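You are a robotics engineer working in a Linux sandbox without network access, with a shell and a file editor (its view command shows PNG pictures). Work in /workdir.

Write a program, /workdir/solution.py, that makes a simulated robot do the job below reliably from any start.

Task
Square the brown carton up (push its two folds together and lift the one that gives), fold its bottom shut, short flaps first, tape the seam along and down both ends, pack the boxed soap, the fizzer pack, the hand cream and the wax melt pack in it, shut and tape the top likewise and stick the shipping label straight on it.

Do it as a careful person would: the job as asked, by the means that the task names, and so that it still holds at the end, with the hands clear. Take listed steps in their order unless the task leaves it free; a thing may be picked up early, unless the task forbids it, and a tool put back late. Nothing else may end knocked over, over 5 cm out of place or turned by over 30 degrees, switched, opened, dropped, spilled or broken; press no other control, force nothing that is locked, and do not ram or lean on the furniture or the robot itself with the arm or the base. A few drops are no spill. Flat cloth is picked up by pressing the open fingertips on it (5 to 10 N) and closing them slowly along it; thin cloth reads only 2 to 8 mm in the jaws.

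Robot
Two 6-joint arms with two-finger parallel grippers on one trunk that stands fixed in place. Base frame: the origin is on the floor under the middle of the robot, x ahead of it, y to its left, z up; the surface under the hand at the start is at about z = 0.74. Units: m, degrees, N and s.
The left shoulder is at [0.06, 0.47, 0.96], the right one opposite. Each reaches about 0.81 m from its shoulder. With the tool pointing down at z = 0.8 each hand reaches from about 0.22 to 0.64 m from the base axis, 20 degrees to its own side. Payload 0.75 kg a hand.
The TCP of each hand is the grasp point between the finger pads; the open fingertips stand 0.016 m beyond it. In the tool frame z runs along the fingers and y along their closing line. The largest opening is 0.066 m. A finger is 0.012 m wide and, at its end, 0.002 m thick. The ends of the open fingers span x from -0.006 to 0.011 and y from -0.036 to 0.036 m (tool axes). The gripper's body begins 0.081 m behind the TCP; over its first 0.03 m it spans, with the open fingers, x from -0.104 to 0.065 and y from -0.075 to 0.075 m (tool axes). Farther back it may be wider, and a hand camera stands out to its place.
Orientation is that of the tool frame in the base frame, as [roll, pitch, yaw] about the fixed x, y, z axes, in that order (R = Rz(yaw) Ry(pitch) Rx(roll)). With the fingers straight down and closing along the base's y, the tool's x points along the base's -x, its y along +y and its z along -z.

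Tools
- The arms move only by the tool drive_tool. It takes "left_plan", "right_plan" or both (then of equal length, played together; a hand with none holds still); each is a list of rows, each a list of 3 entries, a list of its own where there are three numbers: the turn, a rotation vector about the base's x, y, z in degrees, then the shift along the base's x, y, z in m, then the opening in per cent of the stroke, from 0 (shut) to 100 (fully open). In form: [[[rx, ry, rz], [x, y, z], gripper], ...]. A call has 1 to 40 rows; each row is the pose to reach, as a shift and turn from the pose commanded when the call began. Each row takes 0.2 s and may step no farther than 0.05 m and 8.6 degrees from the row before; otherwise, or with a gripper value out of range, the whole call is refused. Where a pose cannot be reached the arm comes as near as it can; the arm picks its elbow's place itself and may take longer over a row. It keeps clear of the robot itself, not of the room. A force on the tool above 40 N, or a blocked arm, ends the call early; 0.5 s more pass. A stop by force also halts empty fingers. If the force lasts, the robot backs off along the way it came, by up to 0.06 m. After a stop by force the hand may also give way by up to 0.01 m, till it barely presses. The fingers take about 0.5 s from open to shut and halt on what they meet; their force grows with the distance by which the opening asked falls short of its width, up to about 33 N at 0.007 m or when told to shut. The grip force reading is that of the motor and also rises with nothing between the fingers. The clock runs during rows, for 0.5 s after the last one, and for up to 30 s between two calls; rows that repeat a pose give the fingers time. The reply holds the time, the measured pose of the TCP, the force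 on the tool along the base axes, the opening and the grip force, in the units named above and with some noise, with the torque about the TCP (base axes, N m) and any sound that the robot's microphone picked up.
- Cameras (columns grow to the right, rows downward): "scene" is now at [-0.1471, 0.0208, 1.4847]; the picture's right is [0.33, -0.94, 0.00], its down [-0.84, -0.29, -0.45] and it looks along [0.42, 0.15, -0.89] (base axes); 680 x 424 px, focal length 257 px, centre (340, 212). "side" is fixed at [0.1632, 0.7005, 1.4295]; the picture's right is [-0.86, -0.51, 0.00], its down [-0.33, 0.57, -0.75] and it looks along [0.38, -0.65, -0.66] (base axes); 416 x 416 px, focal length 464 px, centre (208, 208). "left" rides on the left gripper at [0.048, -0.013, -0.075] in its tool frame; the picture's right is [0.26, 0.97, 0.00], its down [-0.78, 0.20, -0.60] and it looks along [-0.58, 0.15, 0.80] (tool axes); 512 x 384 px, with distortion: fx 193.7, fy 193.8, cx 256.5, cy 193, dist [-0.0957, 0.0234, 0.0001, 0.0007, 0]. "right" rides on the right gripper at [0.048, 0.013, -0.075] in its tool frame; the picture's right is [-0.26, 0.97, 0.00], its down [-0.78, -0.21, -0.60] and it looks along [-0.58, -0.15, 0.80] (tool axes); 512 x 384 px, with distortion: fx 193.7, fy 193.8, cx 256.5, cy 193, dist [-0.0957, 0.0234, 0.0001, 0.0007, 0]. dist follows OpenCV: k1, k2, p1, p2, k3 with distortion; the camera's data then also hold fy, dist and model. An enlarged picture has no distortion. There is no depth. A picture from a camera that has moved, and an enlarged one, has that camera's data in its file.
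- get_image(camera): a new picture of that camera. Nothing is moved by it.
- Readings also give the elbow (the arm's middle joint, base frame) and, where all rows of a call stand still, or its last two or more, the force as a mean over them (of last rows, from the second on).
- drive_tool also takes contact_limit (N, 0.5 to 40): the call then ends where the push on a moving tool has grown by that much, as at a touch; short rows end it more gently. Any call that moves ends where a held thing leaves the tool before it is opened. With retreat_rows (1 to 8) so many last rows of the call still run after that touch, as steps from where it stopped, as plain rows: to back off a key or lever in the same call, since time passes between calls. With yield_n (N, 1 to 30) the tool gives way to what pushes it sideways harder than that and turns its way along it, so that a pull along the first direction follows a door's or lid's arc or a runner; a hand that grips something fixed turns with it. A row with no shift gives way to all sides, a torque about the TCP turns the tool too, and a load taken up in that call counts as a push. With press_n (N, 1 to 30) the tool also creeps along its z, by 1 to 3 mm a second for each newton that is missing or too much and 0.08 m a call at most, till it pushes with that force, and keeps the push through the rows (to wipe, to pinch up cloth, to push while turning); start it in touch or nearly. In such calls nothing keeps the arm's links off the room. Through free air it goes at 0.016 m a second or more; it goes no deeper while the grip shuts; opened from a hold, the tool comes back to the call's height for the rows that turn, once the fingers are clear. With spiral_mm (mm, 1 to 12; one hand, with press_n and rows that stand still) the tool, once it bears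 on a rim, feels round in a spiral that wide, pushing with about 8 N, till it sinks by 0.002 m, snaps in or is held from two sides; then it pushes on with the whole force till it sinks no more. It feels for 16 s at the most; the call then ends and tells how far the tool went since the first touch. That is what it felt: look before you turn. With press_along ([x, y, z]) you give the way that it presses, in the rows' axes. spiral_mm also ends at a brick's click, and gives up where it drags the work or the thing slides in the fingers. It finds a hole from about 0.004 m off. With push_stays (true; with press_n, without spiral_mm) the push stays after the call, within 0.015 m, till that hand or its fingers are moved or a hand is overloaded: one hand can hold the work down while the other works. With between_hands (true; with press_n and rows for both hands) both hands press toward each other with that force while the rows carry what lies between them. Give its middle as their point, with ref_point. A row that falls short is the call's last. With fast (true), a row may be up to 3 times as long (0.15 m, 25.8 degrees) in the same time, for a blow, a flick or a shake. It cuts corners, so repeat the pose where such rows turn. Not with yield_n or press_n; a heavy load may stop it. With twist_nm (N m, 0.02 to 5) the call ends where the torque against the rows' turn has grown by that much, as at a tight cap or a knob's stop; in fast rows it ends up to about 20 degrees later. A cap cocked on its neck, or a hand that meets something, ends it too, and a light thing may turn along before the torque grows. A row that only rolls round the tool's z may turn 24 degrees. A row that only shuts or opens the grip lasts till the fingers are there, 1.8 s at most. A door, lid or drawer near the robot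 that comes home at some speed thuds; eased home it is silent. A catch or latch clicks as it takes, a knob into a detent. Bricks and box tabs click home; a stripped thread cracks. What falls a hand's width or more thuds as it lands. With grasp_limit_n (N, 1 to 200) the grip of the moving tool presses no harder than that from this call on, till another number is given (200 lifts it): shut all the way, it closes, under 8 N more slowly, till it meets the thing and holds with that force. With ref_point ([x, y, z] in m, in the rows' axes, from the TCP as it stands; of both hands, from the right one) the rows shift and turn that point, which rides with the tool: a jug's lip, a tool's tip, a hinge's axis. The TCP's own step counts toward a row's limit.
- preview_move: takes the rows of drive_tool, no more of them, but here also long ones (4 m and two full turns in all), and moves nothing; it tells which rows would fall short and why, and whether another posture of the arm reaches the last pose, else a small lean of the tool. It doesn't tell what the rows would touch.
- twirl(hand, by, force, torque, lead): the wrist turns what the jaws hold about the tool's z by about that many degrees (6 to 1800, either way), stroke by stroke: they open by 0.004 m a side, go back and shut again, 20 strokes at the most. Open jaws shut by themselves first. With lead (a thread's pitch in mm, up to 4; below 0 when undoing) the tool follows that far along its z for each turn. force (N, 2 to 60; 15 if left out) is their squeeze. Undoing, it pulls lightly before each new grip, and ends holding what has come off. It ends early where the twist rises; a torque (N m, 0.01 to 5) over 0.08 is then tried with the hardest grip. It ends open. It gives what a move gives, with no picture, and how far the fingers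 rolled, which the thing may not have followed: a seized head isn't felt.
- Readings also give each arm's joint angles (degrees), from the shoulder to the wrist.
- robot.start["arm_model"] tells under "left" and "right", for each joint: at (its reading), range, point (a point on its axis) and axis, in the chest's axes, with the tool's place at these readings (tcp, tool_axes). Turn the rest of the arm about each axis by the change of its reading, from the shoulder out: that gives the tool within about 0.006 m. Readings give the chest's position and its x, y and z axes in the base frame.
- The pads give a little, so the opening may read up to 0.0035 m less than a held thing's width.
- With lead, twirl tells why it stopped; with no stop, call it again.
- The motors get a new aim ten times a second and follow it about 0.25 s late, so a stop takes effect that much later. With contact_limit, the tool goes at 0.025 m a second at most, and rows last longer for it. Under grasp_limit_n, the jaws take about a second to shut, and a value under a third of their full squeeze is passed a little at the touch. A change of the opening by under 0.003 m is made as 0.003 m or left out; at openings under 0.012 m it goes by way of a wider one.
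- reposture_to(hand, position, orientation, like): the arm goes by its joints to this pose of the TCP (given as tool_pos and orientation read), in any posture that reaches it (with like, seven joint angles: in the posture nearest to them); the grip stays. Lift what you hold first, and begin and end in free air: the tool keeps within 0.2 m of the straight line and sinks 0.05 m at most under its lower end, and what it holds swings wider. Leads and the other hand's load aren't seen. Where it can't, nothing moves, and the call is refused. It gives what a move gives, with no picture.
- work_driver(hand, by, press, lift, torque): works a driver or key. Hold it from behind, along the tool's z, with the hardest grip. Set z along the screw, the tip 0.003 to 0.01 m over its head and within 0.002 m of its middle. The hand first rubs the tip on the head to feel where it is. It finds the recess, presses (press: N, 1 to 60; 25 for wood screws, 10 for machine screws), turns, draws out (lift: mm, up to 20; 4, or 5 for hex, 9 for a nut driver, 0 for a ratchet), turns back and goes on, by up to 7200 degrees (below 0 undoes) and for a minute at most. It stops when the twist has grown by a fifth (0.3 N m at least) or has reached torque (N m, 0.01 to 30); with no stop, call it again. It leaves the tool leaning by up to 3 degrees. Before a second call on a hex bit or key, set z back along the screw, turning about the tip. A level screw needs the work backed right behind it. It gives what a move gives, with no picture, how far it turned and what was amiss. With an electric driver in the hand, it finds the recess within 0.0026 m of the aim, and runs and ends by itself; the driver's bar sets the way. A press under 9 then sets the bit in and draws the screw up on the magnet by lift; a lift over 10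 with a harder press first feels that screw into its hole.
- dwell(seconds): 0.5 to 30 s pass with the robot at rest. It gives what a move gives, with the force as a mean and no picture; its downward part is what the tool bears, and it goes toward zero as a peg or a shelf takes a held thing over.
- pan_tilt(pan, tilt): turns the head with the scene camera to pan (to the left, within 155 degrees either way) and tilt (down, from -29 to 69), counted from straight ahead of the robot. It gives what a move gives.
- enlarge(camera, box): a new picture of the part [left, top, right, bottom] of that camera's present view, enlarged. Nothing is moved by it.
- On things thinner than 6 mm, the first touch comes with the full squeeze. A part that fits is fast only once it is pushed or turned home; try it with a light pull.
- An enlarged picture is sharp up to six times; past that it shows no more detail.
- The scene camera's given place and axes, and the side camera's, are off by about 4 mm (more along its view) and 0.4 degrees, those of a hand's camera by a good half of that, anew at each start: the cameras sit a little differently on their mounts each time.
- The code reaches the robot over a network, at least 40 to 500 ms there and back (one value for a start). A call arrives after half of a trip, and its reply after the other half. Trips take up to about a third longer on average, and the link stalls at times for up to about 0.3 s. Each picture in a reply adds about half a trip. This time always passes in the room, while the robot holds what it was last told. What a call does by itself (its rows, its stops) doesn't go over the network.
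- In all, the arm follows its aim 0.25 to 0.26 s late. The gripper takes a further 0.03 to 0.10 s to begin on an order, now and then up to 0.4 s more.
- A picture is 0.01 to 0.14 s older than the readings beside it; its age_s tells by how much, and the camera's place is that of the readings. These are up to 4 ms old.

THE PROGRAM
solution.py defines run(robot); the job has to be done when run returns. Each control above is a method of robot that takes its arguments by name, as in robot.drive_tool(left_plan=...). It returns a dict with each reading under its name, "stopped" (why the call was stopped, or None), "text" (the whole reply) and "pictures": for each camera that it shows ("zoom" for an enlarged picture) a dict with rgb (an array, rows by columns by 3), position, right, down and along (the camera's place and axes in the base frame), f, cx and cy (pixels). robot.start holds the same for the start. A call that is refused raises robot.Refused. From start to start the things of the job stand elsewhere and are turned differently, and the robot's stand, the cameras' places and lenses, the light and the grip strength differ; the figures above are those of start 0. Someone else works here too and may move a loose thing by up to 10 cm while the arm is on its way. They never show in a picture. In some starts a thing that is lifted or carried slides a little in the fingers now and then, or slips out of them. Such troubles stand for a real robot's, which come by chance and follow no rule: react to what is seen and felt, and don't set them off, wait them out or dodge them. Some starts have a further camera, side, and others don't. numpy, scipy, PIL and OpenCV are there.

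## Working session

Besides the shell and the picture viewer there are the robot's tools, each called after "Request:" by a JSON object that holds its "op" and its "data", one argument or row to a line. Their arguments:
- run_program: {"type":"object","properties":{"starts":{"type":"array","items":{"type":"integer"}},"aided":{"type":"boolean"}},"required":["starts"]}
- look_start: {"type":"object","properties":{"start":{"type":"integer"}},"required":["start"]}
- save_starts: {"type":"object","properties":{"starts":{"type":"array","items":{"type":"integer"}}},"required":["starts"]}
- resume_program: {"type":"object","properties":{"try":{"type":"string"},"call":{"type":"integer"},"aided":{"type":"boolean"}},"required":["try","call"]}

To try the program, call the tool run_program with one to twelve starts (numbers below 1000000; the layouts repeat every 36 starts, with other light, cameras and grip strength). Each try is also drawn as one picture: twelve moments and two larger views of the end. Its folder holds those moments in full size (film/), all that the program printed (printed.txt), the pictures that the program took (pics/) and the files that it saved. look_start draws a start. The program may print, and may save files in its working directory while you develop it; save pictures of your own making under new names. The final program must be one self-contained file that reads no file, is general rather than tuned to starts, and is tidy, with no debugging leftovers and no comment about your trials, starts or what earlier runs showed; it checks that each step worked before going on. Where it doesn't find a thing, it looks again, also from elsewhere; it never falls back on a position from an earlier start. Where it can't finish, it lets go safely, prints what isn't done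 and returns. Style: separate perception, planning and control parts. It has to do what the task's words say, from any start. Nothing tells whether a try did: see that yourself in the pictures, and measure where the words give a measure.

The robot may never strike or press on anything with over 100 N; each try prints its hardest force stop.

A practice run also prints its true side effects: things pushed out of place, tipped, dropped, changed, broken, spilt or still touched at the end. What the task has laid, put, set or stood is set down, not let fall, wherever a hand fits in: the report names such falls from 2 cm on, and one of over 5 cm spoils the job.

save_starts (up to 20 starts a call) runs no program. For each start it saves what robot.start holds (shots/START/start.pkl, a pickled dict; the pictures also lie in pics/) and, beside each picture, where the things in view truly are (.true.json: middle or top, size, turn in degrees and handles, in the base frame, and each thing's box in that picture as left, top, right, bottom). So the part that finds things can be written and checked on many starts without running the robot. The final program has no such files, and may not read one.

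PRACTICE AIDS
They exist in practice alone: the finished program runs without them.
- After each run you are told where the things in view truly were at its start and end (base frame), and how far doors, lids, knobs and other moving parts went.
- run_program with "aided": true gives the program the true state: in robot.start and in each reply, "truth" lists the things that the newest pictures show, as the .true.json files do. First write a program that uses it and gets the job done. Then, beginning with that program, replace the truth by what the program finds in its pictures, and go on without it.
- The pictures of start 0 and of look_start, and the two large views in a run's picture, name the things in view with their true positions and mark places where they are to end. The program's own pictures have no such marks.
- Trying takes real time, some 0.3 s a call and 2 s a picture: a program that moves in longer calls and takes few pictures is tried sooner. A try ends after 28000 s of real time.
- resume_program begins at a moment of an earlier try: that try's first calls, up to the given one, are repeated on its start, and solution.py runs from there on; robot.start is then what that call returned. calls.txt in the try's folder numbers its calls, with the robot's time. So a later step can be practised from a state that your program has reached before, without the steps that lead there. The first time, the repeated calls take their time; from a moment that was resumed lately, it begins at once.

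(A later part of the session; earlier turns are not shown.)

```bash
cd /workdir && dev/l 094 | cut -c1-220 | tail -60
```

```text
[476] == 12 stick the label on
[477] track carton 0 (0.365,0.048,0.793 y46.8) sh90 fl[90, 90, 90, 90] | true [0.423, -0.008, 0.792] y-133.0 t90
[477] plan lay the label on 1 (0.365,0.078,0.793 y46.8) sh90 fl[90, 90, 90, 90]
[479] track carton 2 (0.367,0.049,0.793 y46.8) sh90 fl[90, 90, 90, 90] | true [0.423, -0.008, 0.792] y-133.0 t90 batf=90 frtf=90 letf=90 lew=92 ritf=9
[487] track carton 21 (0.364,0.066,0.793 y51.2) sh90 fl[90, 90, 90, 90] | true [0.425, 0.014, 0.792] y-129.0 t90 batf=90 frtf=90 letf=90 lew=92 ritf=9
[488] plan lay the label on 6 (0.364,0.066,0.793 y51.2) sh90 fl[90, 90, 90, 90]
[488] plan take the label 6 
[492] track label 2 (0.379,-0.175,0.815 y0.0) | true [ 0.383 -0.175 0.815] y-90.0 t0
[492] plan take the label 6 
[496] plan lay the label on 6 (0.421,0.077,0.846 y51.2)
[498] hold label 11
[498] label slid 0.010626075070005883
[499] track carton 1 (0.363,0.065,0.793 y51.2) sh90 fl[90, 90, 90, 90] | true [0.425, 0.014, 0.792] y-129.0 t90 batf=90 frbf=90 frtf=90 letf=90 lew=92
[499] plan lay the label on 3 (0.411,0.065,0.846 y51.2)
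[502] hold label 7
[502] label slid 0.007182676566690808
[503] track carton 0 (0.363,0.065,0.793 y51.2) sh90 fl[90, 90, 90, 90] | true [0.425, 0.014, 0.792] y-129.0 t90 batf=90 frbf=90 frtf=90 letf=90 lew=92
[503] plan lay the label on 1 (0.411,0.065,0.846 y51.2)
[505] W right [33. 33. 58.] dyaw 6.0 tilt 7 fresh lagR [-1. -1. -2.] w 0.0004
[509] W left [33. 33. 58.] dyaw 6.0 tilt 8 fresh lagR [-1. -0. -2.] w 0.0004
[511] W right [33. 33. 58.] dyaw 6.0 tilt 5 fresh lagR [-2. -1. -4.] w 0.0126
[513] W right [33. 33. 55.] dyaw 6.0 tilt 5 fresh lagR [-1. 0. -3.] w 0.0133
[515] W right [33. 33. 55.] dyaw 6.0 tilt 5 fresh lagR [-1. -1. 4.] w 0.0133
[517] W left [33. 33. 53.] dyaw 6.0 tilt 0 fresh lagR [-1. -1. 4.] w 0.0133
[519] W left [33. 33. 53.] dyaw 6.0 tilt 0 fresh lagR [-1. 0. 4.] w 0.0133
[521] W left [33. 33. 53.] dyaw 6.0 tilt 0 fresh lagR [-1. 0. 4.] w 0.0133
[524] label (([-0.355, -7.302, 0. ]), 5.494087722605201)
```

```bash
cd /workdir && cat src/job.py
```

```text
from worker import *

# ======================================================================
# The job, step by step
# ======================================================================

ATTEMPTS, SLIPS = 4, 8  # failures and slips that a step may have
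SHORT_WALLS, LONG_WALLS = (0, 1), (2, 3)
GUN_WEIGHT, GUN_MASS_CENTRE = 5.2, np.array([-0.017, -0.014, -0.003])


class Job(Worker):

    def __init__(self, robot):
        super().__init__(robot)
        self.gun_home, self.attempt = None, 0
        self.turning = None  # the carton before and after the turn that it is being given

    @property
    def carton(self):
        return self.things["carton"]

    def steps(self):
        return [("look round", self.look_round),
                ("square the carton up", self.square_up),
                ("stand it bottom up", lambda: self.stand_up(shut=False)),
                ("fold the bottom shut", self.fold_flaps),
                ("tape the bottom", self.tape_seam),
                ("lay the carton down", self.lay_down),
                ("stand it upright", lambda: self.stand_up(shut=True)),
                ("spread the top flaps", self.spread_flaps),
                ("pack the four things", self.pack_all),
                ("fold the top shut", self.fold_flaps),
                ("tape the top", self.tape_seam),
                ("put the tape gun back", self.return_gun),
                ("stick the label on", self.stick_label)]

    def carry_out(self, name, step):
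        """Try a step a few times; tells whether it worked."""
        self.turning, self.attempt, slips = None, 0, 0
        while self.attempt - slips < ATTEMPTS and slips < SLIPS:
            try:
                step()
                return True
            except Exception as trouble:
                print(f"Trying to {name}: {trouble}.")
                self.robot.say("TROUBLE", __import__("traceback").format_exc(limit=-3))
                for _ in range(2):
                        self.back_off()
                        break
                if isinstance(trouble, Spoilt):
                    break
                self.attempt, slips = self.attempt + 1, slips + isinstance(trouble, Slipped)
        return False

    def look_round(self):
        self.calibrate()
        self.seek("carton", find_flat_carton, (0.35, 0.05, TABLE), 0.7)
        self.gun_home = self.seek("gun", find_gun, (0.62, -0.08, TABLE), 0.6)
        self.seek("label", find_label, (0.38, -0.25, FEEDER_TOP), 0.45)
        for name in PACKS:
            self.seek(name, lambda sights, others: find_pack(name, sights, others, lambda spot: TABLE + BOARD), (0.53, 0.28, TABLE), 0.75)
        front, side = self.look((0.28, 0.07, TABLE), 0.6), self.look((0.45, 0.5, TABLE), 0.5)
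        self.bench = Bench(self.things, find_bench_edge(front), functools.partial(find_bare_depth, side))

    # ---- squaring up

    def square_up(self):
        if self.attempt:
            self.inspect_carton(*(self.carton.changed(shear) for shear in (2, 30, 85)), shears=np.arange(2, 125, 3))
            if 70 < self.carton.shear < 110:
                return
        self.slide_carton()
        floors = self.feel_table()
        self.open_carton(floors)
        self.overfold(floors)

    def slide_carton(self):
        """Slide the flat carton to where both hands have room at its folds."""
        wary = 0.005 * self.attempt
        goal, room = plan_opening(self.bench, wary)
        checked((goal, room), "square the carton up", -0.02)
        for allowance in (0.004, 0.004, 0.006, 0.008, 0.01):
            if min(opening_margins(self.bench, self.carton, wary)) > min(room, ROOM) - allowance and gap(self.carton, goal) < 0.03:
                return
            spots = plan_sliding(self.carton, goal, self.bench.solids("carton"))
            self.drag("carton", functools.partial(sliding, spots=spots), goal, 4)
        raise Failure("the flat carton does not slide to where there is room")

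    def feel_table(self):
        """Set the fingertips beside the folds; tells how much higher than TABLE each hand finds the table."""
        flat = self.approach("carton", lambda carton: beside_folds(carton, FEELING_GAP, dict.fromkeys(HANDS, 0.03)))
        self.move_both([beside_folds(flat, FEELING_GAP, dict.fromkeys(HANDS, 0.016))], step=0.01)
        self.settle(*HANDS)
        self.move_both([beside_folds(flat, FEELING_GAP, dict.fromkeys(HANDS, 0.006))], step=0.005)
        heights, floors = dict.fromkeys(HANDS, 0.003), {}
        while len(floors) < 2:
            if min(heights.values()) < -0.009:
                raise Failure("the fingertips do not find the table")
            self.move_both([beside_folds(flat, FEELING_GAP, heights, -2 * Z)], step=0.003, hold=2)
            for hand in set(HANDS) - set(floors):
                if self.arms.force(hand)[2] > 7:
                    floors[hand] = heights[hand] - self.lag(hand)[2]
                else:
                    heights[hand] -= 0.0015
        if max(floors.values()) > 0.006:
            raise Failure("a hand meets something above the table")
        self.move_both([beside_folds(flat, FEELING_GAP, {"left": floors["left"] + 0.0025, "right": floors["right"] + 0.008})], step=0.003)
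        self.settle(*HANDS, tolerance=0.0008)
        self.robot.say("floors", floors)
        return floors

    def meet_folds(self, floors):
        """Set the left fingertips down at their fold, and bring the right ones against the very crease of theirs.

        Tells by how much the right hand had to be aimed higher for that.
        """
        flat, lift = self.carton, 0.0
        self.move("left", [left_stop(flat, floors["left"] + 0.003, push=-flat.axes[:, 0])], step=0.005)
        self.move("left", [left_stop(flat, floors["left"], push=-2 * flat.axes[:, 0] - 6 * Z)], step=0.003, hold=2)
        for _ in range(4):
            self.move("right", [opening(flat, floors, 2, 2, lift)["right"]], step=0.005, hold=2)
            short = self.lag("right")[2] - lift + 0.001
            self.robot.say("short", short)
            if abs(short) < 0.0015:
                break
            lift += short
            self.move("right", [right_fold(flat, 2, floors["right"] + 0.0028 + lift, FEELING_GAP)], step=0.005)
        return lift

    def open_carton(self, floors):
        """Push the folds together and lift the right one."""
        flat, most = self.carton, min(18 + 4 * self.attempt, 26)
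        for stage in ([(2, 12, self.meet_folds(floors))], [(10, 12, 0.003)], [(10, most, 0.003)], [(20, most, 0.004)], [(30, 14, 0.004)],
                      [(45, 11, 0.004)], [(60, 9, 0.004), (70, 8, 0.004), (80, 8, 0.004)]):
            self.move_both([opening(flat, floors, *row) for row in stage], step=0.005, hold=2)
            if norm(self.lag("right")) > 0.025:
                raise Failure("the fold did not give")
        middle = lower_crease(flat, 1) - (LENGTH + WIDTH * cosd(80)) / 2 * flat.axes[:, 0]
        if self.inspect_carton(lying_carton(middle, flat.yaw, 80), flat, shears=np.arange(2, 100, 3)).shear < 65:
            raise Failure("the carton has not opened")

    def overfold(self, floors):
        """Bend the creases past square, so that the carton stays open."""
        tube = tube_from(self.carton)
        left = tube.axes[:, 0]
        self.move("left", [left_stop(self.carton, floors["left"] + 0.002, 0.005), left_stop(self.carton, floors["left"] + 0.009, 0.005)], step=0.004)
        self.move_both([{"left": left_stop(tube, floors["left"] + 0.009, push=-4 * left),
                         "right": right_fold(tube, 80, CARD, push=4 * left - 3 * Z)}], step=0.008, hold=2)
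        self.move("right", [overfolding(tube, 82)], step=0.004)
        self.things["carton"] = tube
        self.withdraw("left", 0.015 * left + 0.02 * Z)
        self.park("left")
        self.move("right", [overfolding(tube, angle) for angle in range(84, 136, 3)], step=0.006, hold=10)
        self.move("right", [right_fold(tube, angle, CARD + up) for angle, up in ((130, 0), (120, 0.001), (110, 0.002), (100, 0.004))], step=0.006)
        self.withdraw("right", 0.03 * Z - 0.015 * left)
        if not 70 < self.inspect_carton(tube.changed(shear=85), shears=np.arange(20, 125, 3)).shear < 110:
            raise Failure("the carton does not stay open")

    # ---- turning over

    def stand_up(self, shut):
        """Roll the lying carton onto its far end, by the flap on top of the near one."""
        self.park("left")
        if self.attempt and self.stands():
            return
        self.review()
        standing = checked(plan_standing(self.bench, shut), "stand the carton up")
        lying = self.approach("carton", lambda carton: {"right": raised(rolling(carton, standing, 0, -0.006, 0.045, 100), 0.06 * Z)})
        self.turning = standing, lying
        self.move("right", [rolling(lying, standing, 0, -0.006, 0.045, 100)])
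        self.settle("right")
        self.move("right", [rolling(lying, standing, 0, -0.006, 0, 100)], step=0.01)
        self.move("right", [rolling(lying, standing, 0, -0.006)], hold=4)
        self.robot.say("pinch", self.arms.width("right"))
        self.move("right", [rolling(lying, standing, angle, min(0.018, angle / 800)) for angle in range(5, 91, 5)])
        self.move("right", [rolling(lying, standing, 90, 0.003)], step=0.004)
        self.robot.say("pinch", self.arms.width("right"))
        self.move("right", [rolling(lying, standing, 90, 0.003, 0, 50)], hold=3)
        self.move("right", [rolling(lying, standing, 90, 0, 0.06, 50)])
        if not self.stands():
            raise Failure("the carton still lies on its side")

    def stands(self):
        """Whether the carton, which was to be turned, stands on an end."""
        return self.inspect_carton(*self.turning or [self.carton], shears=np.arange(60, 121, 3)).axes[2, 2] > 0.7

    def lay_down(self):
        """Take the carton between the hands and tip it onto its side."""
        if self.attempt and not self.stands():
            return
        self.review()
        lying = checked(plan_lying(self.bench), "lay the carton down")
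        self.track("carton")
        standing = self.carton
        self.turning = standing, lying
        self.go_both({hand: raised(waypoint, 0.03 * Z) for hand, waypoint in squeezing(standing, 0.03).items()}, WRIST_BEND)
        self.move_both([squeezing(standing, 0.015)], step=0.01)
        self.settle(*HANDS)
        self.move_both([squeezing(standing), squeezing(standing, 0, 9)], step=0.005, hold=2)

        def carry(carried, angle, clear=0.015):
            return squeezing(tipped(standing, lying, carried, angle, clear), 0, 9)

        self.move_both([carry(0, 0)], step=0.004, hold=0)
        self.move_both([carry(part, 0) for part in np.linspace(0.1, 1, 10)] + [carry(1, angle) for angle in range(5, 91, 5)])
        self.move_both([carry(1, 90, 0)], step=0.004)
        down = tipped(standing, lying, 1, 90, 0)
        self.move_both([squeezing(down), squeezing(down, 0.02)], step=0.006)
        self.move_both([{hand: raised(waypoint, 0.08 * Z) for hand, waypoint in squeezing(down, 0.025).items()}])
        if self.stands():
            raise Failure("the carton still stands")

    # ---- flaps

    def fold_flaps(self):
        self.fold_short_flaps()
        self.fold_long_flaps()

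    def fold_short_flaps(self):
        """Bend the short flaps in past level and hold them there, till they stay down."""
        most = np.full(2, 145.0)
        for enough in (85, 84, 80):
            carton = self.approach("carton", lambda carton: short_flaps(carton, 0, 0, 0.04, 0.11))
            begin = int(max(0, carton.flaps[1, :2].min() - 10))
            self.move_both([short_flaps(carton, angle, off=0.015) for angle in (*range(0, begin, 20), begin)])
            self.settle(*HANDS)
            self.move_both([short_flaps(carton, np.minimum(angle, most), np.interp(angle, [0, 40], [1, 4]))
                            for angle in np.arange(begin, most.max() + 5, 5)], step=0.006, hold=2)
            self.wait(20)
            self.move_both([short_flaps(carton, angle) for angle in range(140, 74, -10)]
                           + [short_flaps(carton, 75, off=0.06), short_flaps(carton, 20, 0, 0.06, 0.12)], step=0.01)
            rest = self.inspect_carton(carton.changed(90).folded(85, carton.flaps[1, 2]), walls=SHORT_WALLS,
                                       angles=np.arange(0, 130, 3), hands=HANDS).flaps[1, :2]
            if rest.min() >= enough:
                return
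            most = np.minimum(most + np.clip(90 - rest, 0, 7), 155)
        raise Failure("the short flaps do not stay down")

    def fold_long_flaps(self):
        begin = int(min(0, self.carton.flaps[1, 2:].min()))
        carton = self.approach("carton", lambda carton: long_flaps(carton, 0, 0, 0.03 - begin * 0.0016, 0.13))
        self.move_both([long_flaps(carton, begin, 0, 0.03, 0.11), long_flaps(carton, begin, off=0.015 - begin * 0.0002)])
        self.settle(*HANDS)
        for angles in (range(begin, 41, 5), range(45, 91, 5)):
            self.move_both([long_flaps(carton, angle, np.interp(angle - begin, [0, 30], [1, 3]) + np.interp(angle, [-30, 30], [0, 3]))
                            for angle in angles], step=0.005)
            self.robot.say("lag", [self.lag(h) for h in HANDS])
            if max(norm(self.lag(hand)) for hand in HANDS) > 0.022:
                raise Failure("the long flaps jam on the short ones")
        self.wait(10)
        self.move_both([long_flaps(carton, angle) for angle in range(85, 29, -10)] + [long_flaps(carton, 30, 0, 0.04, 0.1)], step=0.008)
        if self.inspect_carton(carton.folded(90, 48), walls=LONG_WALLS, angles=np.arange(-70, 92, 3)).flaps[1, 2:].min() < 35:
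            raise Failure("the long flaps spring back too far")

    def spread_flaps(self):
        """Bend the long top flaps outward, out of the way of the packing hand."""
        carton = self.approach("carton", lambda carton: spreading(carton, 0, 0, 0.012, 0.12))
        self.move_both([spreading(carton, 0, off=0.012)])
        self.settle(*HANDS)
        self.move_both([spreading(carton, angle, np.interp(angle, [0, 30], [1, 5])) for angle in range(0, 106, 5)], step=0.005)
        self.wait(3)
        self.move_both([spreading(carton, angle) for angle in range(95, 29, -10)] + [spreading(carton, 30, 0, 0.02, 0.12)], step=0.008)
        self.things["carton"] = carton.folded(0, -58)
        self.park("right")
        if self.inspect_carton(self.carton, walls=LONG_WALLS, angles=np.arange(-100, 40, 3)).flaps[1, 2:].max() > -35:
            raise Failure("the long flaps are still in the way")

    # ---- taping

    def tape_seam(self):
        self.park("right")
        if self.attempt:
            self.inspect_carton(self.carton.folded(90, 48), self.carton.folded(90, 90))
        if not self.held["left"]:
            self.take_gun()
        self.run_tape()
        self.put_back("left")
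        self.check_tape()

    def take_gun(self):
        """Take the gun by its handle, dragging it within reach first."""
        self.review()
        self.track("gun")
        for enough in (0.004, 0.003, 0.001, 0.0, 0.0):
            option, room = plan_gun(gun_options(self.bench, may_drag=False), self.carton)
            if room < enough:
                self.shift_gun(checked(plan_gun(gun_options(self.bench), self.carton), "take the tape gun")[0])
                continue
            tool, tilt, _ = option
            self.go("left", raised(gun_grasp(tool, tilt), 0.05 * Z))
            self.settle("left")
            if self.track("gun", "left") < 0.012:
                break
        else:
            raise Failure("the tape gun cannot be brought within reach")
        tool = self.things["gun"]
        grasp = gun_grasp(tool, tilt)
        self.move("left", [grasp], step=0.006, hold=2)
        self.move("left", [gun_grasp(tool, tilt, 0)], hold=5, grasp_limit_n=14)
        self.robot.say("gun width", self.arms.width("left"), "tilt", tilt)
        self.feel_gun()
        self.pick_up("left", "gun", usual_hold(), grasp)
        self.hold_gun(usual_hold())
        self.move("left", [raised(grasp, (0.012 + 0.2 * sind(GUN_SWIVEL - tilt)) * Z, 0)], step=0.005, hold=2)
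        self.move("left", [(None,)], hold=3, grasp_limit_n=200)
        self.move("left", [raised(grasp, 0.16 * Z - 0.04 * tool.axes[:, 0], 0)], step=0.01, hold=3)
        self.check_gun()

    def push_gun(self):
        """Push the gun along by the end of its handle."""
        way = checked(plan_gun_push(self.things["gun"], self.bench.solids("gun")), "push the tape gun")
        tool = self.approach("gun", lambda tool: {"left": behind_handle(tool, 0.015, 0.05)})
        self.move("left", [behind_handle(tool, 0.015), behind_handle(tool, 0, force=3), behind_handle(tool, -way, force=3)], step=0.007)
        self.move("left", [behind_handle(tool, 0.012 - way), behind_handle(tool, 0.012 - way, 0.05)], step=0.01)
        self.things["gun"] = tool.shifted(way * tool.axes[:, 0], 0)
        self.track("gun")

    def shift_gun(self, goal):
        """Pinch the knob on the gun's hub with the right hand, and drag the gun to a goal."""
        def plan(tool):
            return plan_stance(tool, goal, self.bench.solids("gun"))

        for _ in range(3):
            if beyond_knob_reach(self.things["gun"]) > 0.004:
                self.push_gun()
        self.park("left")
        stance = checked(plan(self.things["gun"]), "drag the tape gun")
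        tool = self.approach("gun", lambda tool: {"right": at_knob(tool, stance, 0.03, opening=75)}, "right")
        self.move("right", [at_knob(tool, stance, 0.008, opening=75), at_knob(tool, stance, 0, -4 * Z, 75)], step=0.005, hold=2)
        self.move("right", [at_knob(tool, stance, 0, -3 * Z)], hold=5, grasp_limit_n=30)
        if abs(self.arms.width("right") - KNOB_WIDTH) > 0.005:
            raise Slipped("the tape gun's knob is not between the fingers")
        self.pull(lambda pose, *row: {"right": at_knob(pose, stance, *row)}, tool, goal, 3)
        self.move("right", [(self.arms.pose("right")[0], None, None, 0 * Z), (None, None, 75)], hold=3)
        self.withdraw("right", 0.04 * Z)
        self.things["gun"] = goal
        self.track("gun", "right")
        self.park("right")

    def hold_gun(self, held):
        self.held["left"] = "gun", held
        self.arms.load["left"], self.arms.point["left"] = (GUN_WEIGHT, held.at(GUN_MASS_CENTRE)), held.at(ROLLER)

    def feel_gun(self):
        if not 0.015 < self.arms.width("left") < 0.03:
            raise Failure("the tape gun's handle is not between the fingers")

    def check_gun(self):
        self.feel_gun()
        self.check_hold("left", self.glance("left"), np.outer((-5, -2.5, 0, 2.5, 5), Z))
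        self.hold_gun(self.held["left"][1])
        t = in_hand(Thing([], np.zeros(3), np.eye(3)), self.held["left"][1].place, self.held["left"][1].axes)  # dev
        self.robot.say("tcp in gun", t.place * 1000, "swivel", np.degrees(np.arctan2(t.axes[0, 2], -t.axes[2, 2])))

    def run_tape(self):
        """Hold the flaps down with the right hand and run the gun up the near wall, along the seam and down the far wall."""
        carton = self.carton

        def stroke(*rows, step=0.003, swing=2):
            """Tells where the roller has got to, from the seam's middle."""
            self.move("left", [taping(carton, self.held["left"][1], *row) for row in rows], step=step, swing=swing, hold=2)
            self.feel_gun()
            r = (self.carried("left").at(ROLLER) - seam_middle(carton)) @ carton.axes
            self.robot.say("roller", (r * 1000).round(), "F", self.arms.force("left"))
            return r

        def hold(*rows, step):
            self.move("right", [holding_shut(carton, *row) for row in rows], step=step, hold=2)

        self.go("left", taping(carton, self.held["left"][1], 0, 0.08, 85, aside=0.2))
        carton = self.approach("carton", lambda carton: {"right": holding_shut(carton, 0.07, 0.075)})
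        hold((0.07, 0.036, 2), (0.07, 0.002, 8), step=0.004)
        hold(*[(0.07, 0.002, 8, twist) for twist in range(5, HOLDING_TWIST + 1, 5)], (0.07, 0.002, 16, HOLDING_TWIST), step=0.03)
        carton = self.inspect_carton(carton.folded(90, 90))
        stroke((-0.08, 0.075, 90, (0, 0), 0, 0.16), (-0.145, 0.055, 90, (0, 0), 0, 0.05), (-0.145, 0.025, 90), (-0.145, -0.05, 90), step=0.015, swing=4)
        self.settle("left")
        self.check_gun()
        wall = HALF_LENGTH + ROLLER_RADIUS
        stroke((-wall, -0.057, 90), (-wall, -0.057, 90, (9, 0)), (-wall, -0.002, 90, (9, 1)))
        for up in np.arange(0.013, 0.03, 0.004):
            if stroke((-wall, up, 90, (9, 1)))[2] > 0.009:
                if stroke((-0.112, up + 0.002, 90, (5, -1)), (-0.1, 0.015, 90, (3, -8)), (-0.085, 0.015, 90, (2, -11)))[0] > -0.096:
                    break
        else:
            raise Failure("the tape gun's roller does not get over the carton's edge")
        stroke((-0.065, 0.015, 90, (2, -11)))
        hold(*[(0.07, up, 0, HOLDING_TWIST) for up in (0.004, 0.024)], (0.07, 0.054, 0, 45, -0.12), (-0.03, 0.084, 0, 30, -0.17), step=0.01)
        stroke((0, 0.015, 65, (2, -10)), (0.08, 0.015, 40, (2, -9)))
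        self.track("carton")
        carton = self.carton
        hold((-0.06, 0.034), step=0.03)
        hold((-0.06, 0.002, 16), step=0.005)
        stroke((0.1, 0.015, 27, (2, -8), -1), (0.12, 0.015, 27, (1, -5), -1), (0.14, 0.011, 28, (0, -1)))
        for depth in (-0.014, -0.025):
            if stroke((0.143, depth, 30), (wall, depth, 31, (-3, -1)), (wall, depth + 0.003, 33, (-7, -1), 1))[0] > wall - 0.022:
                break
            stroke((0.143, 0.015, 28))
        stroke((wall, -0.052, 33, (-8, -2), 1))
        stroke((wall, -0.052, 45, (-7, -1), 1), (wall, -0.052, 58, (-6, 0), 1))
        stroke((0.16, -0.047, 58, (0, 0), 1), (0.2, 0.055, 58, (0, 0), 1), step=0.006)
        self.withdraw("right", 0.05 * Z)
        self.park("right")

    def check_tape(self):
        carton = self.carton
        far_wall = carton.at(np.array([HALF_LENGTH, 0, 0.03]))
        sights = [self.look_from("left", far_wall, carton.axes[:, 0]), self.look(carton.place, 0.4)]
        carton = self.things["carton"] = find_carton(sights[1:], self.round_about("carton"), [carton]) or carton
        cover = tape_cover(sights, carton, [])
        self.robot.say("tape", cover)
        if (cover < 0.6).any():
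            raise Failure("the tape does not cover the seam and both ends")

    def return_gun(self):
        self.track("gun")
        home = nearer("right", self.gun_home, beyond_knob_reach(self.gun_home))
        for _ in range(2):
            if gap(self.things["gun"], home) > 0.025:
                self.shift_gun(home)
        if gap(self.things["gun"], self.gun_home) > 0.06:
            raise Failure("the tape gun is not back in its place")

    # ---- packing

    def pack_all(self):
        self.park("right")
        self.review()
        for name in sorted(set(PACKS) - self.packed, key=lambda name: norm(self.things[name].place - shoulder("left"))):
            self.take_pack(name)
            self.place_pack(name)
        for name in PACKS:
            del self.things[name]

    def take_pack(self, name):
        def plan(item):
            return plan_pack_grasp(item, self.bench.solids(name, "board"))

        if plan(self.things[name])[1] < 0.003:
            goal = checked(plan_pack_drag(self.things[name], self.bench.solids(name, "board")), f"pull the {name} nearer")
            self.drag(name, dragging, goal, 4, "left")
        item = self.approach(name, lambda item: {"left": drawn_up(checked(plan(item), f"take the {name}")[0], 0.04)}, "left")
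        grasp, held = checked(plan(item), f"take the {name}")
        self.move("left", [drawn_up(grasp, 0.022)], step=0.008)
        self.settle("left")
        self.move("left", [grasp], step=0.005)
        if self.lag("left")[2] < -0.009:
            raise Failure(f"the fingers have come down on the {name}")
        self.move("left", [raised(grasp, 0 * Z, 0)], hold=6, grasp_limit_n=12)
        self.robot.say("pack width", self.arms.width("left"))
        self.feel_pack(name, held)
        self.pick_up("left", name, held, grasp)
        self.move("left", [raised(grasp, 0.05 * Z, 0)], step=0.012)

    def feel_pack(self, name, held):
        if abs(self.arms.width("left") - gripped_width(held)) > 0.009:
            raise Failure(f"the {name} is not between the fingers")

    def place_pack(self, name):
        def plan():
            packed = all_blocks(self.things[other] for other in self.packed)
            way, item = checked(plan_pack_place(name, self.held["left"][1], self.carton, packed), f"put the {name} in")
            return [raised(waypoint, 0 * Z, 0) for waypoint in way], item, way

        self.go("left", plan()[0][0])
        self.settle("left")
        self.feel_pack(name, self.held["left"][1])
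        self.check_hold("left", self.glance("left"), (0 * Z, 9 * X, -9 * X, 9 * Z, -9 * Z), lasting=True)
        self.track("carton")
        way_in, item, way_out = plan()
        self.move("left", way_in[:-1], step=0.015)
        self.set_down("left", way_in[-1])
        self.move("left", [(None, None, way_out[-1][2], 0 * Z)], hold=3)
        self.give_up("left", item)
        self.move("left", way_out[-2::-1], step=0.015)
        sights = [self.glance("left"), self.look(self.carton.place, 0.4)]
        self.things[name] = best_fit([search(sights, item, 0.03, 30, self.round_about(name))], 0.4)
        if self.things[name] is None:
            self.things[name] = item
            raise Failure(f"the {name} is not seen in the carton")
        self.robot.say("packed off", (self.things[name].place - item.place) @ self.carton.axes * 1000)
        self.packed.add(name)

    # ---- the label

    def stick_label(self):
        self.park("left")
        self.track("carton")
        if not self.held["right"]:
            self.make_room_for_label()
            self.take_label()
        self.lay_label()
        self.park(*HANDS)
        stuck = best_fit([search([self.look(self.things["label"].place, 0.3)], self.things["label"], 0.04, 30)], THING_SEEN)
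        self.robot.say("label", stuck and ((stuck.place - self.things["label"].place) @ self.carton.axes * 1000, stuck.yaw - self.carton.yaw))
        if stuck is None or abs(wrap(stuck.yaw - self.carton.yaw, 180)) > 6:
            raise Spoilt("the label does not lie straight on the carton")

    def make_room_for_label(self):
        for _ in range(2):
            goal = checked(plan_labelling(self.bench), "lay the label on")
            if gap(goal, self.carton) > 0.001:
                self.drag("carton", dragging, goal, 7)
                self.park("left")

    def take_label(self):
        """Pinch the label's overhanging corner and peel it off the feeder."""
        def plan(sheet):
            return checked(plan_label_pinch(sheet, self.carton, self.bench.solids("carton", "label")), "take the label", -0.003)

        def hovering(sheet):
            held, peel = plan(sheet)
            return {"right": label_pinch(sheet, held, 70, 0.035, peel)}

        sheet = self.approach("label", hovering, "right")
        held, peel = plan(sheet)
        pinch = label_pinch(sheet, held, 70, 0, peel)
        self.move("right", [raised(pinch, -0.004 * Z)], step=0.005)
        self.settle("right")
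        self.move("right", [raised(pinch, 0 * Z, 0)], hold=4, grasp_limit_n=200)
        self.pick_up("right", "label", held, pinch)
        self.move("right", [raised(pinch, 0.02 * Z, 0)], step=0.003)
        self.move("right", [raised(label_pinch(sheet, held), 0.085 * Z)], step=0.004)

    def lay_label(self):
        """Lower the label till its free end lies on the carton, press that on, slip the fingers out and press the rest."""
        def plan():
            return checked(plan_label_place(self.held["right"][1], self.carton, self.bench.solids("carton")), "lay the label on")

        def pinching(*row):
            return label_laying(goal, self.held["right"][1], *row)

        def press(*places):
            self.move("left", [label_pressing(goal, along, *row) for along in places
                               for row in ((0.015,), (0.003,), (0, 8), (0, 8), (0.003,), (0.015,))][:-2], step=0.005, hold=2)

        for _ in range(4):
            goal = plan()
            self.go("right", pinching(0.065))
            self.settle("right")
            slid = self.check_hold("right", self.look(self.carried("right").place, 0.25), np.outer((-5, -9, -13), X))
            self.robot.say("label slid", slid)
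            if max(slid, self.track("carton")) < 0.008:
                break
        goal = plan()
        self.move("right", [pinching(0.06), pinching(0.025), pinching(0.009)], step=0.003)
        away = [pinching(0.013, 20), pinching(0.013, 20, LABEL_SLIP), pinching(0.05, 20, LABEL_SLIP + 0.005), pinching(0.07, 20, 0.1)]
        self.give_up("right", goal)
        self.go("left", label_pressing(goal, 0.038, 0.06))
        self.settle("left")
        press(0.042, 0.015)
        self.move("right", away[:1], hold=3)
        self.move("right", away[1:2], step=0.003)
        self.move("right", away[2:], step=0.01)
        self.withdraw("left", 0.015 * Z)
        press(-0.005, -0.038)
        self.withdraw("left", 0.05 * Z)


def run(robot):
    job = Job(robot)
    steps = job.steps()
    undone = [name for name, _ in steps]
    for name, step in steps:
        if job.carry_out(name, step):
            undone.remove(name)
        elif step != job.return_gun:
            break
    print("Not done: " + "; ".join(undone) + "." if undone else "The carton is packed, taped and labelled.")
```

```bash
cd /workdir && cat src/worker.py
```

```text
from finding import *
from planning import *
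import contextlib

# ======================================================================
# Control: looking, moving about and moving things
# ======================================================================

SURVEY_POSTURES = np.array([[13.0, 11, 112, 76, 47, -120], [10, 18, 106, 63, 56, -133], [4, -6, 115, 42, 63, -139],
                            [67, 48, 54, -86, 79, -131], [75, 53, 56, -93, 87, -12], [64, 37, 57, -61, 62, 132],
                            [10, -38, 140, 41, 49, 38], [-7, 23, 107, 81, 87, 49]])
SURVEY_PATCHES = np.array([[0.8, 0.0, 0.88], [0.58, 0.3, 0.76], [0.4, -0.24, 0.79], [0.35, 0.05, 0.74],
                           [0.6, -0.02, 0.76], [0.6, 0.6, 0.79]])
OTHER = {"left": "right", "right": "left"}


def gap(first, second):
    """How far two poses of a thing are apart, counting a degree as 2 mm; a plain box is the same after half a turn."""
    turns = [np.eye(3)] + [turn(axis, 180) for axis in np.eye(3) if len(first.parts) == 1]
    return norm(first.place - second.place) + 0.002 * min(norm(rotvec(first.axes @ G @ second.axes.T)) for G in turns)


def cocked(thing, pivot, play):
    """A thing turned about a point by a rotation vector in its own axes."""
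    G = turn(thing.axes @ play)
    return thing.moved(pivot + G @ (thing.place - pivot), G @ thing.axes)


def checked(plan, what, least=-0.008):
    """The option of a plan (option, margin), if there is room for it."""
    option, room = plan
    if option is None or room < least:
        raise Failure(f"there is no room to {what}")
    return option


class Worker:
    """The robot with what it knows of the bench."""

    def __init__(self, robot):
        self.robot = robot
        self.arms = Arms(robot)
        self.cameras = Cameras(robot, self.arms)
        self.bench, self.things, self.cast, self.packed = None, {}, {}, set()
        self.held = dict.fromkeys(HANDS)  # name, and the thing in tool axes
        self.taken = dict.fromkeys(HANDS)  # the thing as it lay, and the waypoint at which it was gripped

    # ---- looking

    def arm(self, hand):
        blocks = arm_blocks(hand, self.arms.joints(hand), self.arms.width(hand))
        return blocks + (self.carried(hand).blocks() if self.held[hand] else [])

    def carried(self, hand):
        (p, R), thing = self.arms.pose(hand), self.held[hand][1]
        return thing.moved(p + R @ thing.place, R @ thing.axes)

    def sight(self, view):
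        screens = [block for hand in HANDS if hand != view.camera
                   for block in arm_blocks(hand, self.arms.joints(hand), self.arms.width(hand))]
        return Sight(view, self.cast[view.camera], screens + [ROBOT_PLATE])

    def look(self, point, width):
        return self.sight(self.cameras.close_up(np.asarray(point, float), width))

    def glance(self, hand):
        return self.sight(self.cameras.take(hand))

    def look_from(self, hand, point, facing):
        """Take a hand to where its camera sees a point, from the side of a direction if it can."""
        self.go(hand, checked(plan_view(hand, point, facing, self.obstacles(hand)), "look from nearby", 0.005), hold=2)
        return self.glance(hand)

    def round_about(self, *left_out):
        return all_blocks(thing for name, thing in self.things.items() if name not in left_out + ("unknown",))

    def calibrate(self):
        """Look at the bench from all round, and learn from that where the hands and cameras truly are."""
        self.arms.reply = self.robot.pan_tilt(pan=5, tilt=50)
        self.arms.travel(left=[PARK], right=[PARK])
        self.cameras.take("scene")
        views = [self.cameras.close_up(point, 0.45) for point in SURVEY_PATCHES]
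        for hand in HANDS:
            for posture in SURVEY_POSTURES:
                self.arms.travel(**{hand: [posture]}, hold=2)
                views.append(self.cameras.take(hand))
            self.arms.travel(**{hand: [PARK]})
        support = calibrate(self.cameras, views)
        for hand in HANDS:
            self.arms.adopt(hand)
        for camera in self.cameras.error:
            own = [view.camera == camera for view in views]
            if support[own].sum() < 20:
                raise Failure(f"the {camera} camera saw too little to be calibrated")
            self.cast[camera] = bench_shade(list(itertools.compress(views, own)))

    def seek(self, name, finder, point, width, hands=()):
        """Find a thing round a point; failing that in a wider view with the arms away, then from the hands."""
        def as_it_is():
            return [self.look(point, width)] + [self.glance(hand) for hand in hands]

        def with_arms_away():
            self.park(*HANDS)
            return [self.look(point, 2 * width)]

        def from_hand(hand):
            return [self.look_from(hand, np.asarray(point, float), unit(on_table(shoulder(hand)) - on_table(point)))]

        near = "left" if point[1] > 0 else "right"
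        for looking in (as_it_is, with_arms_away, lambda: from_hand(near), lambda: from_hand(OTHER[near])):
            thing = finder(looking(), self.round_about(name))
            if thing is not None:
                self.things[name] = thing
                return thing
        raise Failure(f"the {name} is not to be seen")

    def track(self, name, *hands):
        """Bring a resting thing's pose up to date, also through the cameras of hands; tells how far it was off."""
        thing, others = self.things[name], self.round_about(name)
        sights = [self.look(thing.place, 0.62 if name in ("carton", "gun") else 0.3)] + [self.glance(hand) for hand in hands]
        if name == "carton":
            found = find_carton(sights, others, [thing])
        else:
            fit = fit_gun(sights, thing, others) if name == "gun" else search(sights, thing, 0.012, 8, others)
            found = best_fit([fit], THING_SEEN + 0.1)
        self.things[name] = found or self.find_again(name)
        return gap(thing, self.things[name])

    def inspect_carton(self, *guesses, shears=(), walls=(), angles=(), hands=()):
        """Find the carton in one of the guessed states, and measure its shear and the upper flaps of some walls."""
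        def finder(sights, others):
            carton = find_carton(sights, others, guesses, shears)
            if carton is None or not walls:
                return carton
            return refine(sights, fit_flaps(sights, carton, others, walls, angles), others)[0]

        return self.seek("carton", finder, guesses[0].place, 0.62, hands)

    def review(self):
        """Make sure that the loose things still lie where they were."""
        sights = [self.look((0.56, 0.1, TABLE), 1.0)]
        for name in [name for name in ("gun", *PACKS) if name in self.things and name not in self.packed]:
            match = Match(sights, self.things[name], self.round_about(name))
            if match.colour_count > 40 and match.colour_support()[0] < 0.6:
                self.track(name)

    def find_again(self, name):
        last = self.things[name]
        if name == "carton":
            return self.inspect_carton(last)
        if name in PACKS:
            return self.seek(name, lambda sights, others: find_pack(name, sights, others, self.bench.floor_at, PACK_ATTITUDES), last.place, 0.5)
        return self.seek(name, {"gun": find_gun, "label": find_label}[name], last.place, 0.6)

    def check_hold(self, hand, sight, plays=(0 * Z,), lasting=False):
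        """Fit the pose of what a hand holds, which may have slid between the pads; tells how far it was off.

        plays are rotation vectors, in its own axes, by which it may also be cocked, for the moment or lastingly.
        """
        (name, before), (p, R), others, fits = self.held[hand], self.arms.pose(hand), self.round_about(), []
        pads = R[:, [2, 0, 1]]
        for play in plays:
            thing, support = search([sight], cocked(self.carried(hand), p, play), 0.02, 30, others, pads, 2)
            fits.append(refine_freely([sight], thing, others, pads) if lasting else (cocked(thing, p, -play), support))
        found = best_fit(fits, 0.4)
        if found is None:
            raise Failure(f"the {name} is not seen in the {hand} hand")
        self.held[hand] = name, in_hand(found, p, R)
        return gap(before, self.held[hand][1])

    # ---- moving

    def obstacles(self, hand):
        return (self.bench.solids() if self.bench else [ROBOT_PLATE]) + self.arm(OTHER[hand])

    def ensure(self, done):
        reason = self.arms.reply["stopped"] or "out of reach"
        if not done:
            raise (Slipped if "left the tool" in reason else Failure)("a move ended early: " + reason)

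    def go(self, hand, goal, bend=1, hold=1):
        """Take a hand through free air to a waypoint or a posture."""
        opening = self.arms.grip[hand]
        if not isinstance(goal, np.ndarray):
            goal, opening = posture_for(hand, goal, bend), opening if goal[2] is None else goal[2]
        if np.abs(goal - self.arms.aim[hand]).max() > 0.5 or opening != self.arms.grip[hand]:
            load = skin_of(self.held[hand][1].blocks(), 0.025) if self.held[hand] else None
            way, _ = plan_transit(hand, self.arms.aim[hand], goal, opening, self.obstacles(hand), load)
            self.ensure(self.arms.travel(**{hand: way[:-1] + [(*forward(hand, goal), opening)]}, hold=hold, bend=np.sign(goal[4])))

    def go_both(self, row, bends=None):
        for hand in HANDS:
            self.go(hand, row[hand], bends[hand] if bends else 1)

    def park(self, *hands):
        for hand in hands:
            self.go(hand, PARK)

    def move(self, hand, waypoints, **options):
        self.ensure(self.arms.move(**{hand: waypoints}, **options))

    def move_both(self, rows, **options):
        self.ensure(self.arms.move(**route_of(rows), **options))

    def settle(self, *hands, **options):
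        self.arms.settle(*hands, **options)
        self.ensure(not self.arms.reply["stopped"])

    def withdraw(self, hand, shift):
        """End any push, then shift a hand."""
        p, R = self.arms.aimed(hand)
        self.move(hand, [(p, R, None, 0 * Z), (p + shift, R)], step=0.015)

    def lag(self, hand):
        return self.arms.aimed(hand)[0] - self.arms.pose(hand)[0]

    def wait(self, seconds):
        self.arms.reply = self.robot.dwell(seconds=seconds)

    def pick_up(self, hand, name, held, grasp):
        self.held[hand], self.taken[hand] = (name, held), (self.things.pop(name), grasp)

    def give_up(self, hand, thing):
        self.things[self.held[hand][0]], self.held[hand] = thing, None
        self.arms.load[hand], self.arms.point[hand] = (0.0, np.zeros(3)), np.zeros(3)

    def set_down(self, hand, waypoint):
        """Lower what a hand holds to a waypoint, and on till it touches."""
        for depth in np.arange(0, 0.031, 0.005):
            self.move(hand, [(waypoint[0] - depth * Z, waypoint[1], None, -5 * Z)], step=0.005, hold=2)
            self.robot.say("set down", depth, self.lag(hand))
            if self.lag(hand)[2] < 0.002:
                break
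        self.move(hand, [(waypoint[0] - (depth + self.lag(hand)[2]) * Z, waypoint[1], None, -Z)], hold=0)

    def put_back(self, hand):
        """Set a held thing down where it was taken."""
        thing, grasp = self.taken[hand]
        opening, grasp = grasp[2], raised(grasp, 0 * Z, 0)
        self.go(hand, raised(grasp, 0.16 * Z + 0.04 * unit(on_table(shoulder(hand)) - on_table(grasp[0]))))
        self.move(hand, [raised(grasp, 0.02 * Z)], step=0.008)
        self.move(hand, [(*grasp[:3], -4 * Z)], step=0.004, hold=2)
        self.give_up(hand, thing)
        self.move(hand, [raised(grasp, 0 * Z, opening)], hold=3)
        self.withdraw(hand, 0.06 * Z)

    def back_off(self):
        """After a trouble: take the hands away from whatever they touch, and put back what they hold."""
        for hand in HANDS:
            self.arms.adopt(hand)
            if self.held[hand] and self.held[hand][0] != "label" and self.arms.width(hand) < 0.01:
                self.give_up(hand, self.taken[hand][0].moved(np.r_[self.carried(hand).place[:2], self.taken[hand][0].place[2]]))
            opening = self.arms.grip[hand] if self.held[hand] else max(self.arms.grip[hand], 20)
            self.arms.move(**{hand: [(None, None, opening)]}, hold=3)
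        for hand in HANDS:
            p, R = self.arms.aimed(hand)
            back = 0 * Z if self.held[hand] else -0.05 * R[:, 2]
            with contextlib.suppress(Failure):
                self.move(hand, [(p + back, R), (p + back + np.clip(1.0 - p[2], 0, 0.08) * Z, R)], step=0.01)
        for hand in sorted(HANDS, key=lambda hand: self.held[hand] is not None):
            if self.held[hand] and self.held[hand][0] != "label":
                self.put_back(hand)
            self.park(hand)

    def approach(self, name, hovering, *cameras):
        """Take hands to the row hovering(thing) beside a thing, again if the thing has been moved meanwhile."""
        for _ in range(4):
            row = hovering(self.things[name])
            for hand in row:
                self.go(hand, row[hand])
            self.settle(*row, tolerance=0.003)
            if self.track(name, *cameras) < 0.012:
                return self.things[name]
        raise Failure(f"the {name} does not stay in its place")

    def pull(self, pressing, start, goal, force):
        """Press the hands of the row pressing(pose, height, push) on a thing and move it over the table.

        The hands are aimed at the height where they feel the thing, and as far ahead as they lag.
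        """
        shifts = dict.fromkeys(pressing(start, 0, 0 * Z), 0 * Z)
        for parts in ((0,), (0,), np.linspace(0.15, 0.6, 4), (0.75, 0.9), (1,)):
            self.move_both([{hand: (waypoint[0] + shifts[hand], *waypoint[1:]) for hand, waypoint in pressing(pose, 0, push).items()}
                            for pose, push in dragged(start, goal, force, parts)], step=0.008, swing=3, hold=2)
            shifts = {hand: np.r_[self.lag(hand)[:2] * (parts[0] > 0), shift[2] - self.lag(hand)[2]] for hand, shift in shifts.items()}

    def drag(self, name, pressing, goal, force, *cameras):
        """Press on top of a thing with the row pressing(pose, height, push) and drag it to a goal."""
        start = self.approach(name, lambda thing: pressing(thing, 0.04, 0 * Z), *cameras)
        self.move_both([pressing(start, 0.01, 0 * Z)], step=0.01, hold=0)
        self.pull(pressing, start, goal, force)
        self.move_both([pressing(goal, 0.002, 0 * Z), pressing(goal, 0.045, 0 * Z)], step=0.012)
        self.things[name] = goal
        self.track(name, *cameras)
```

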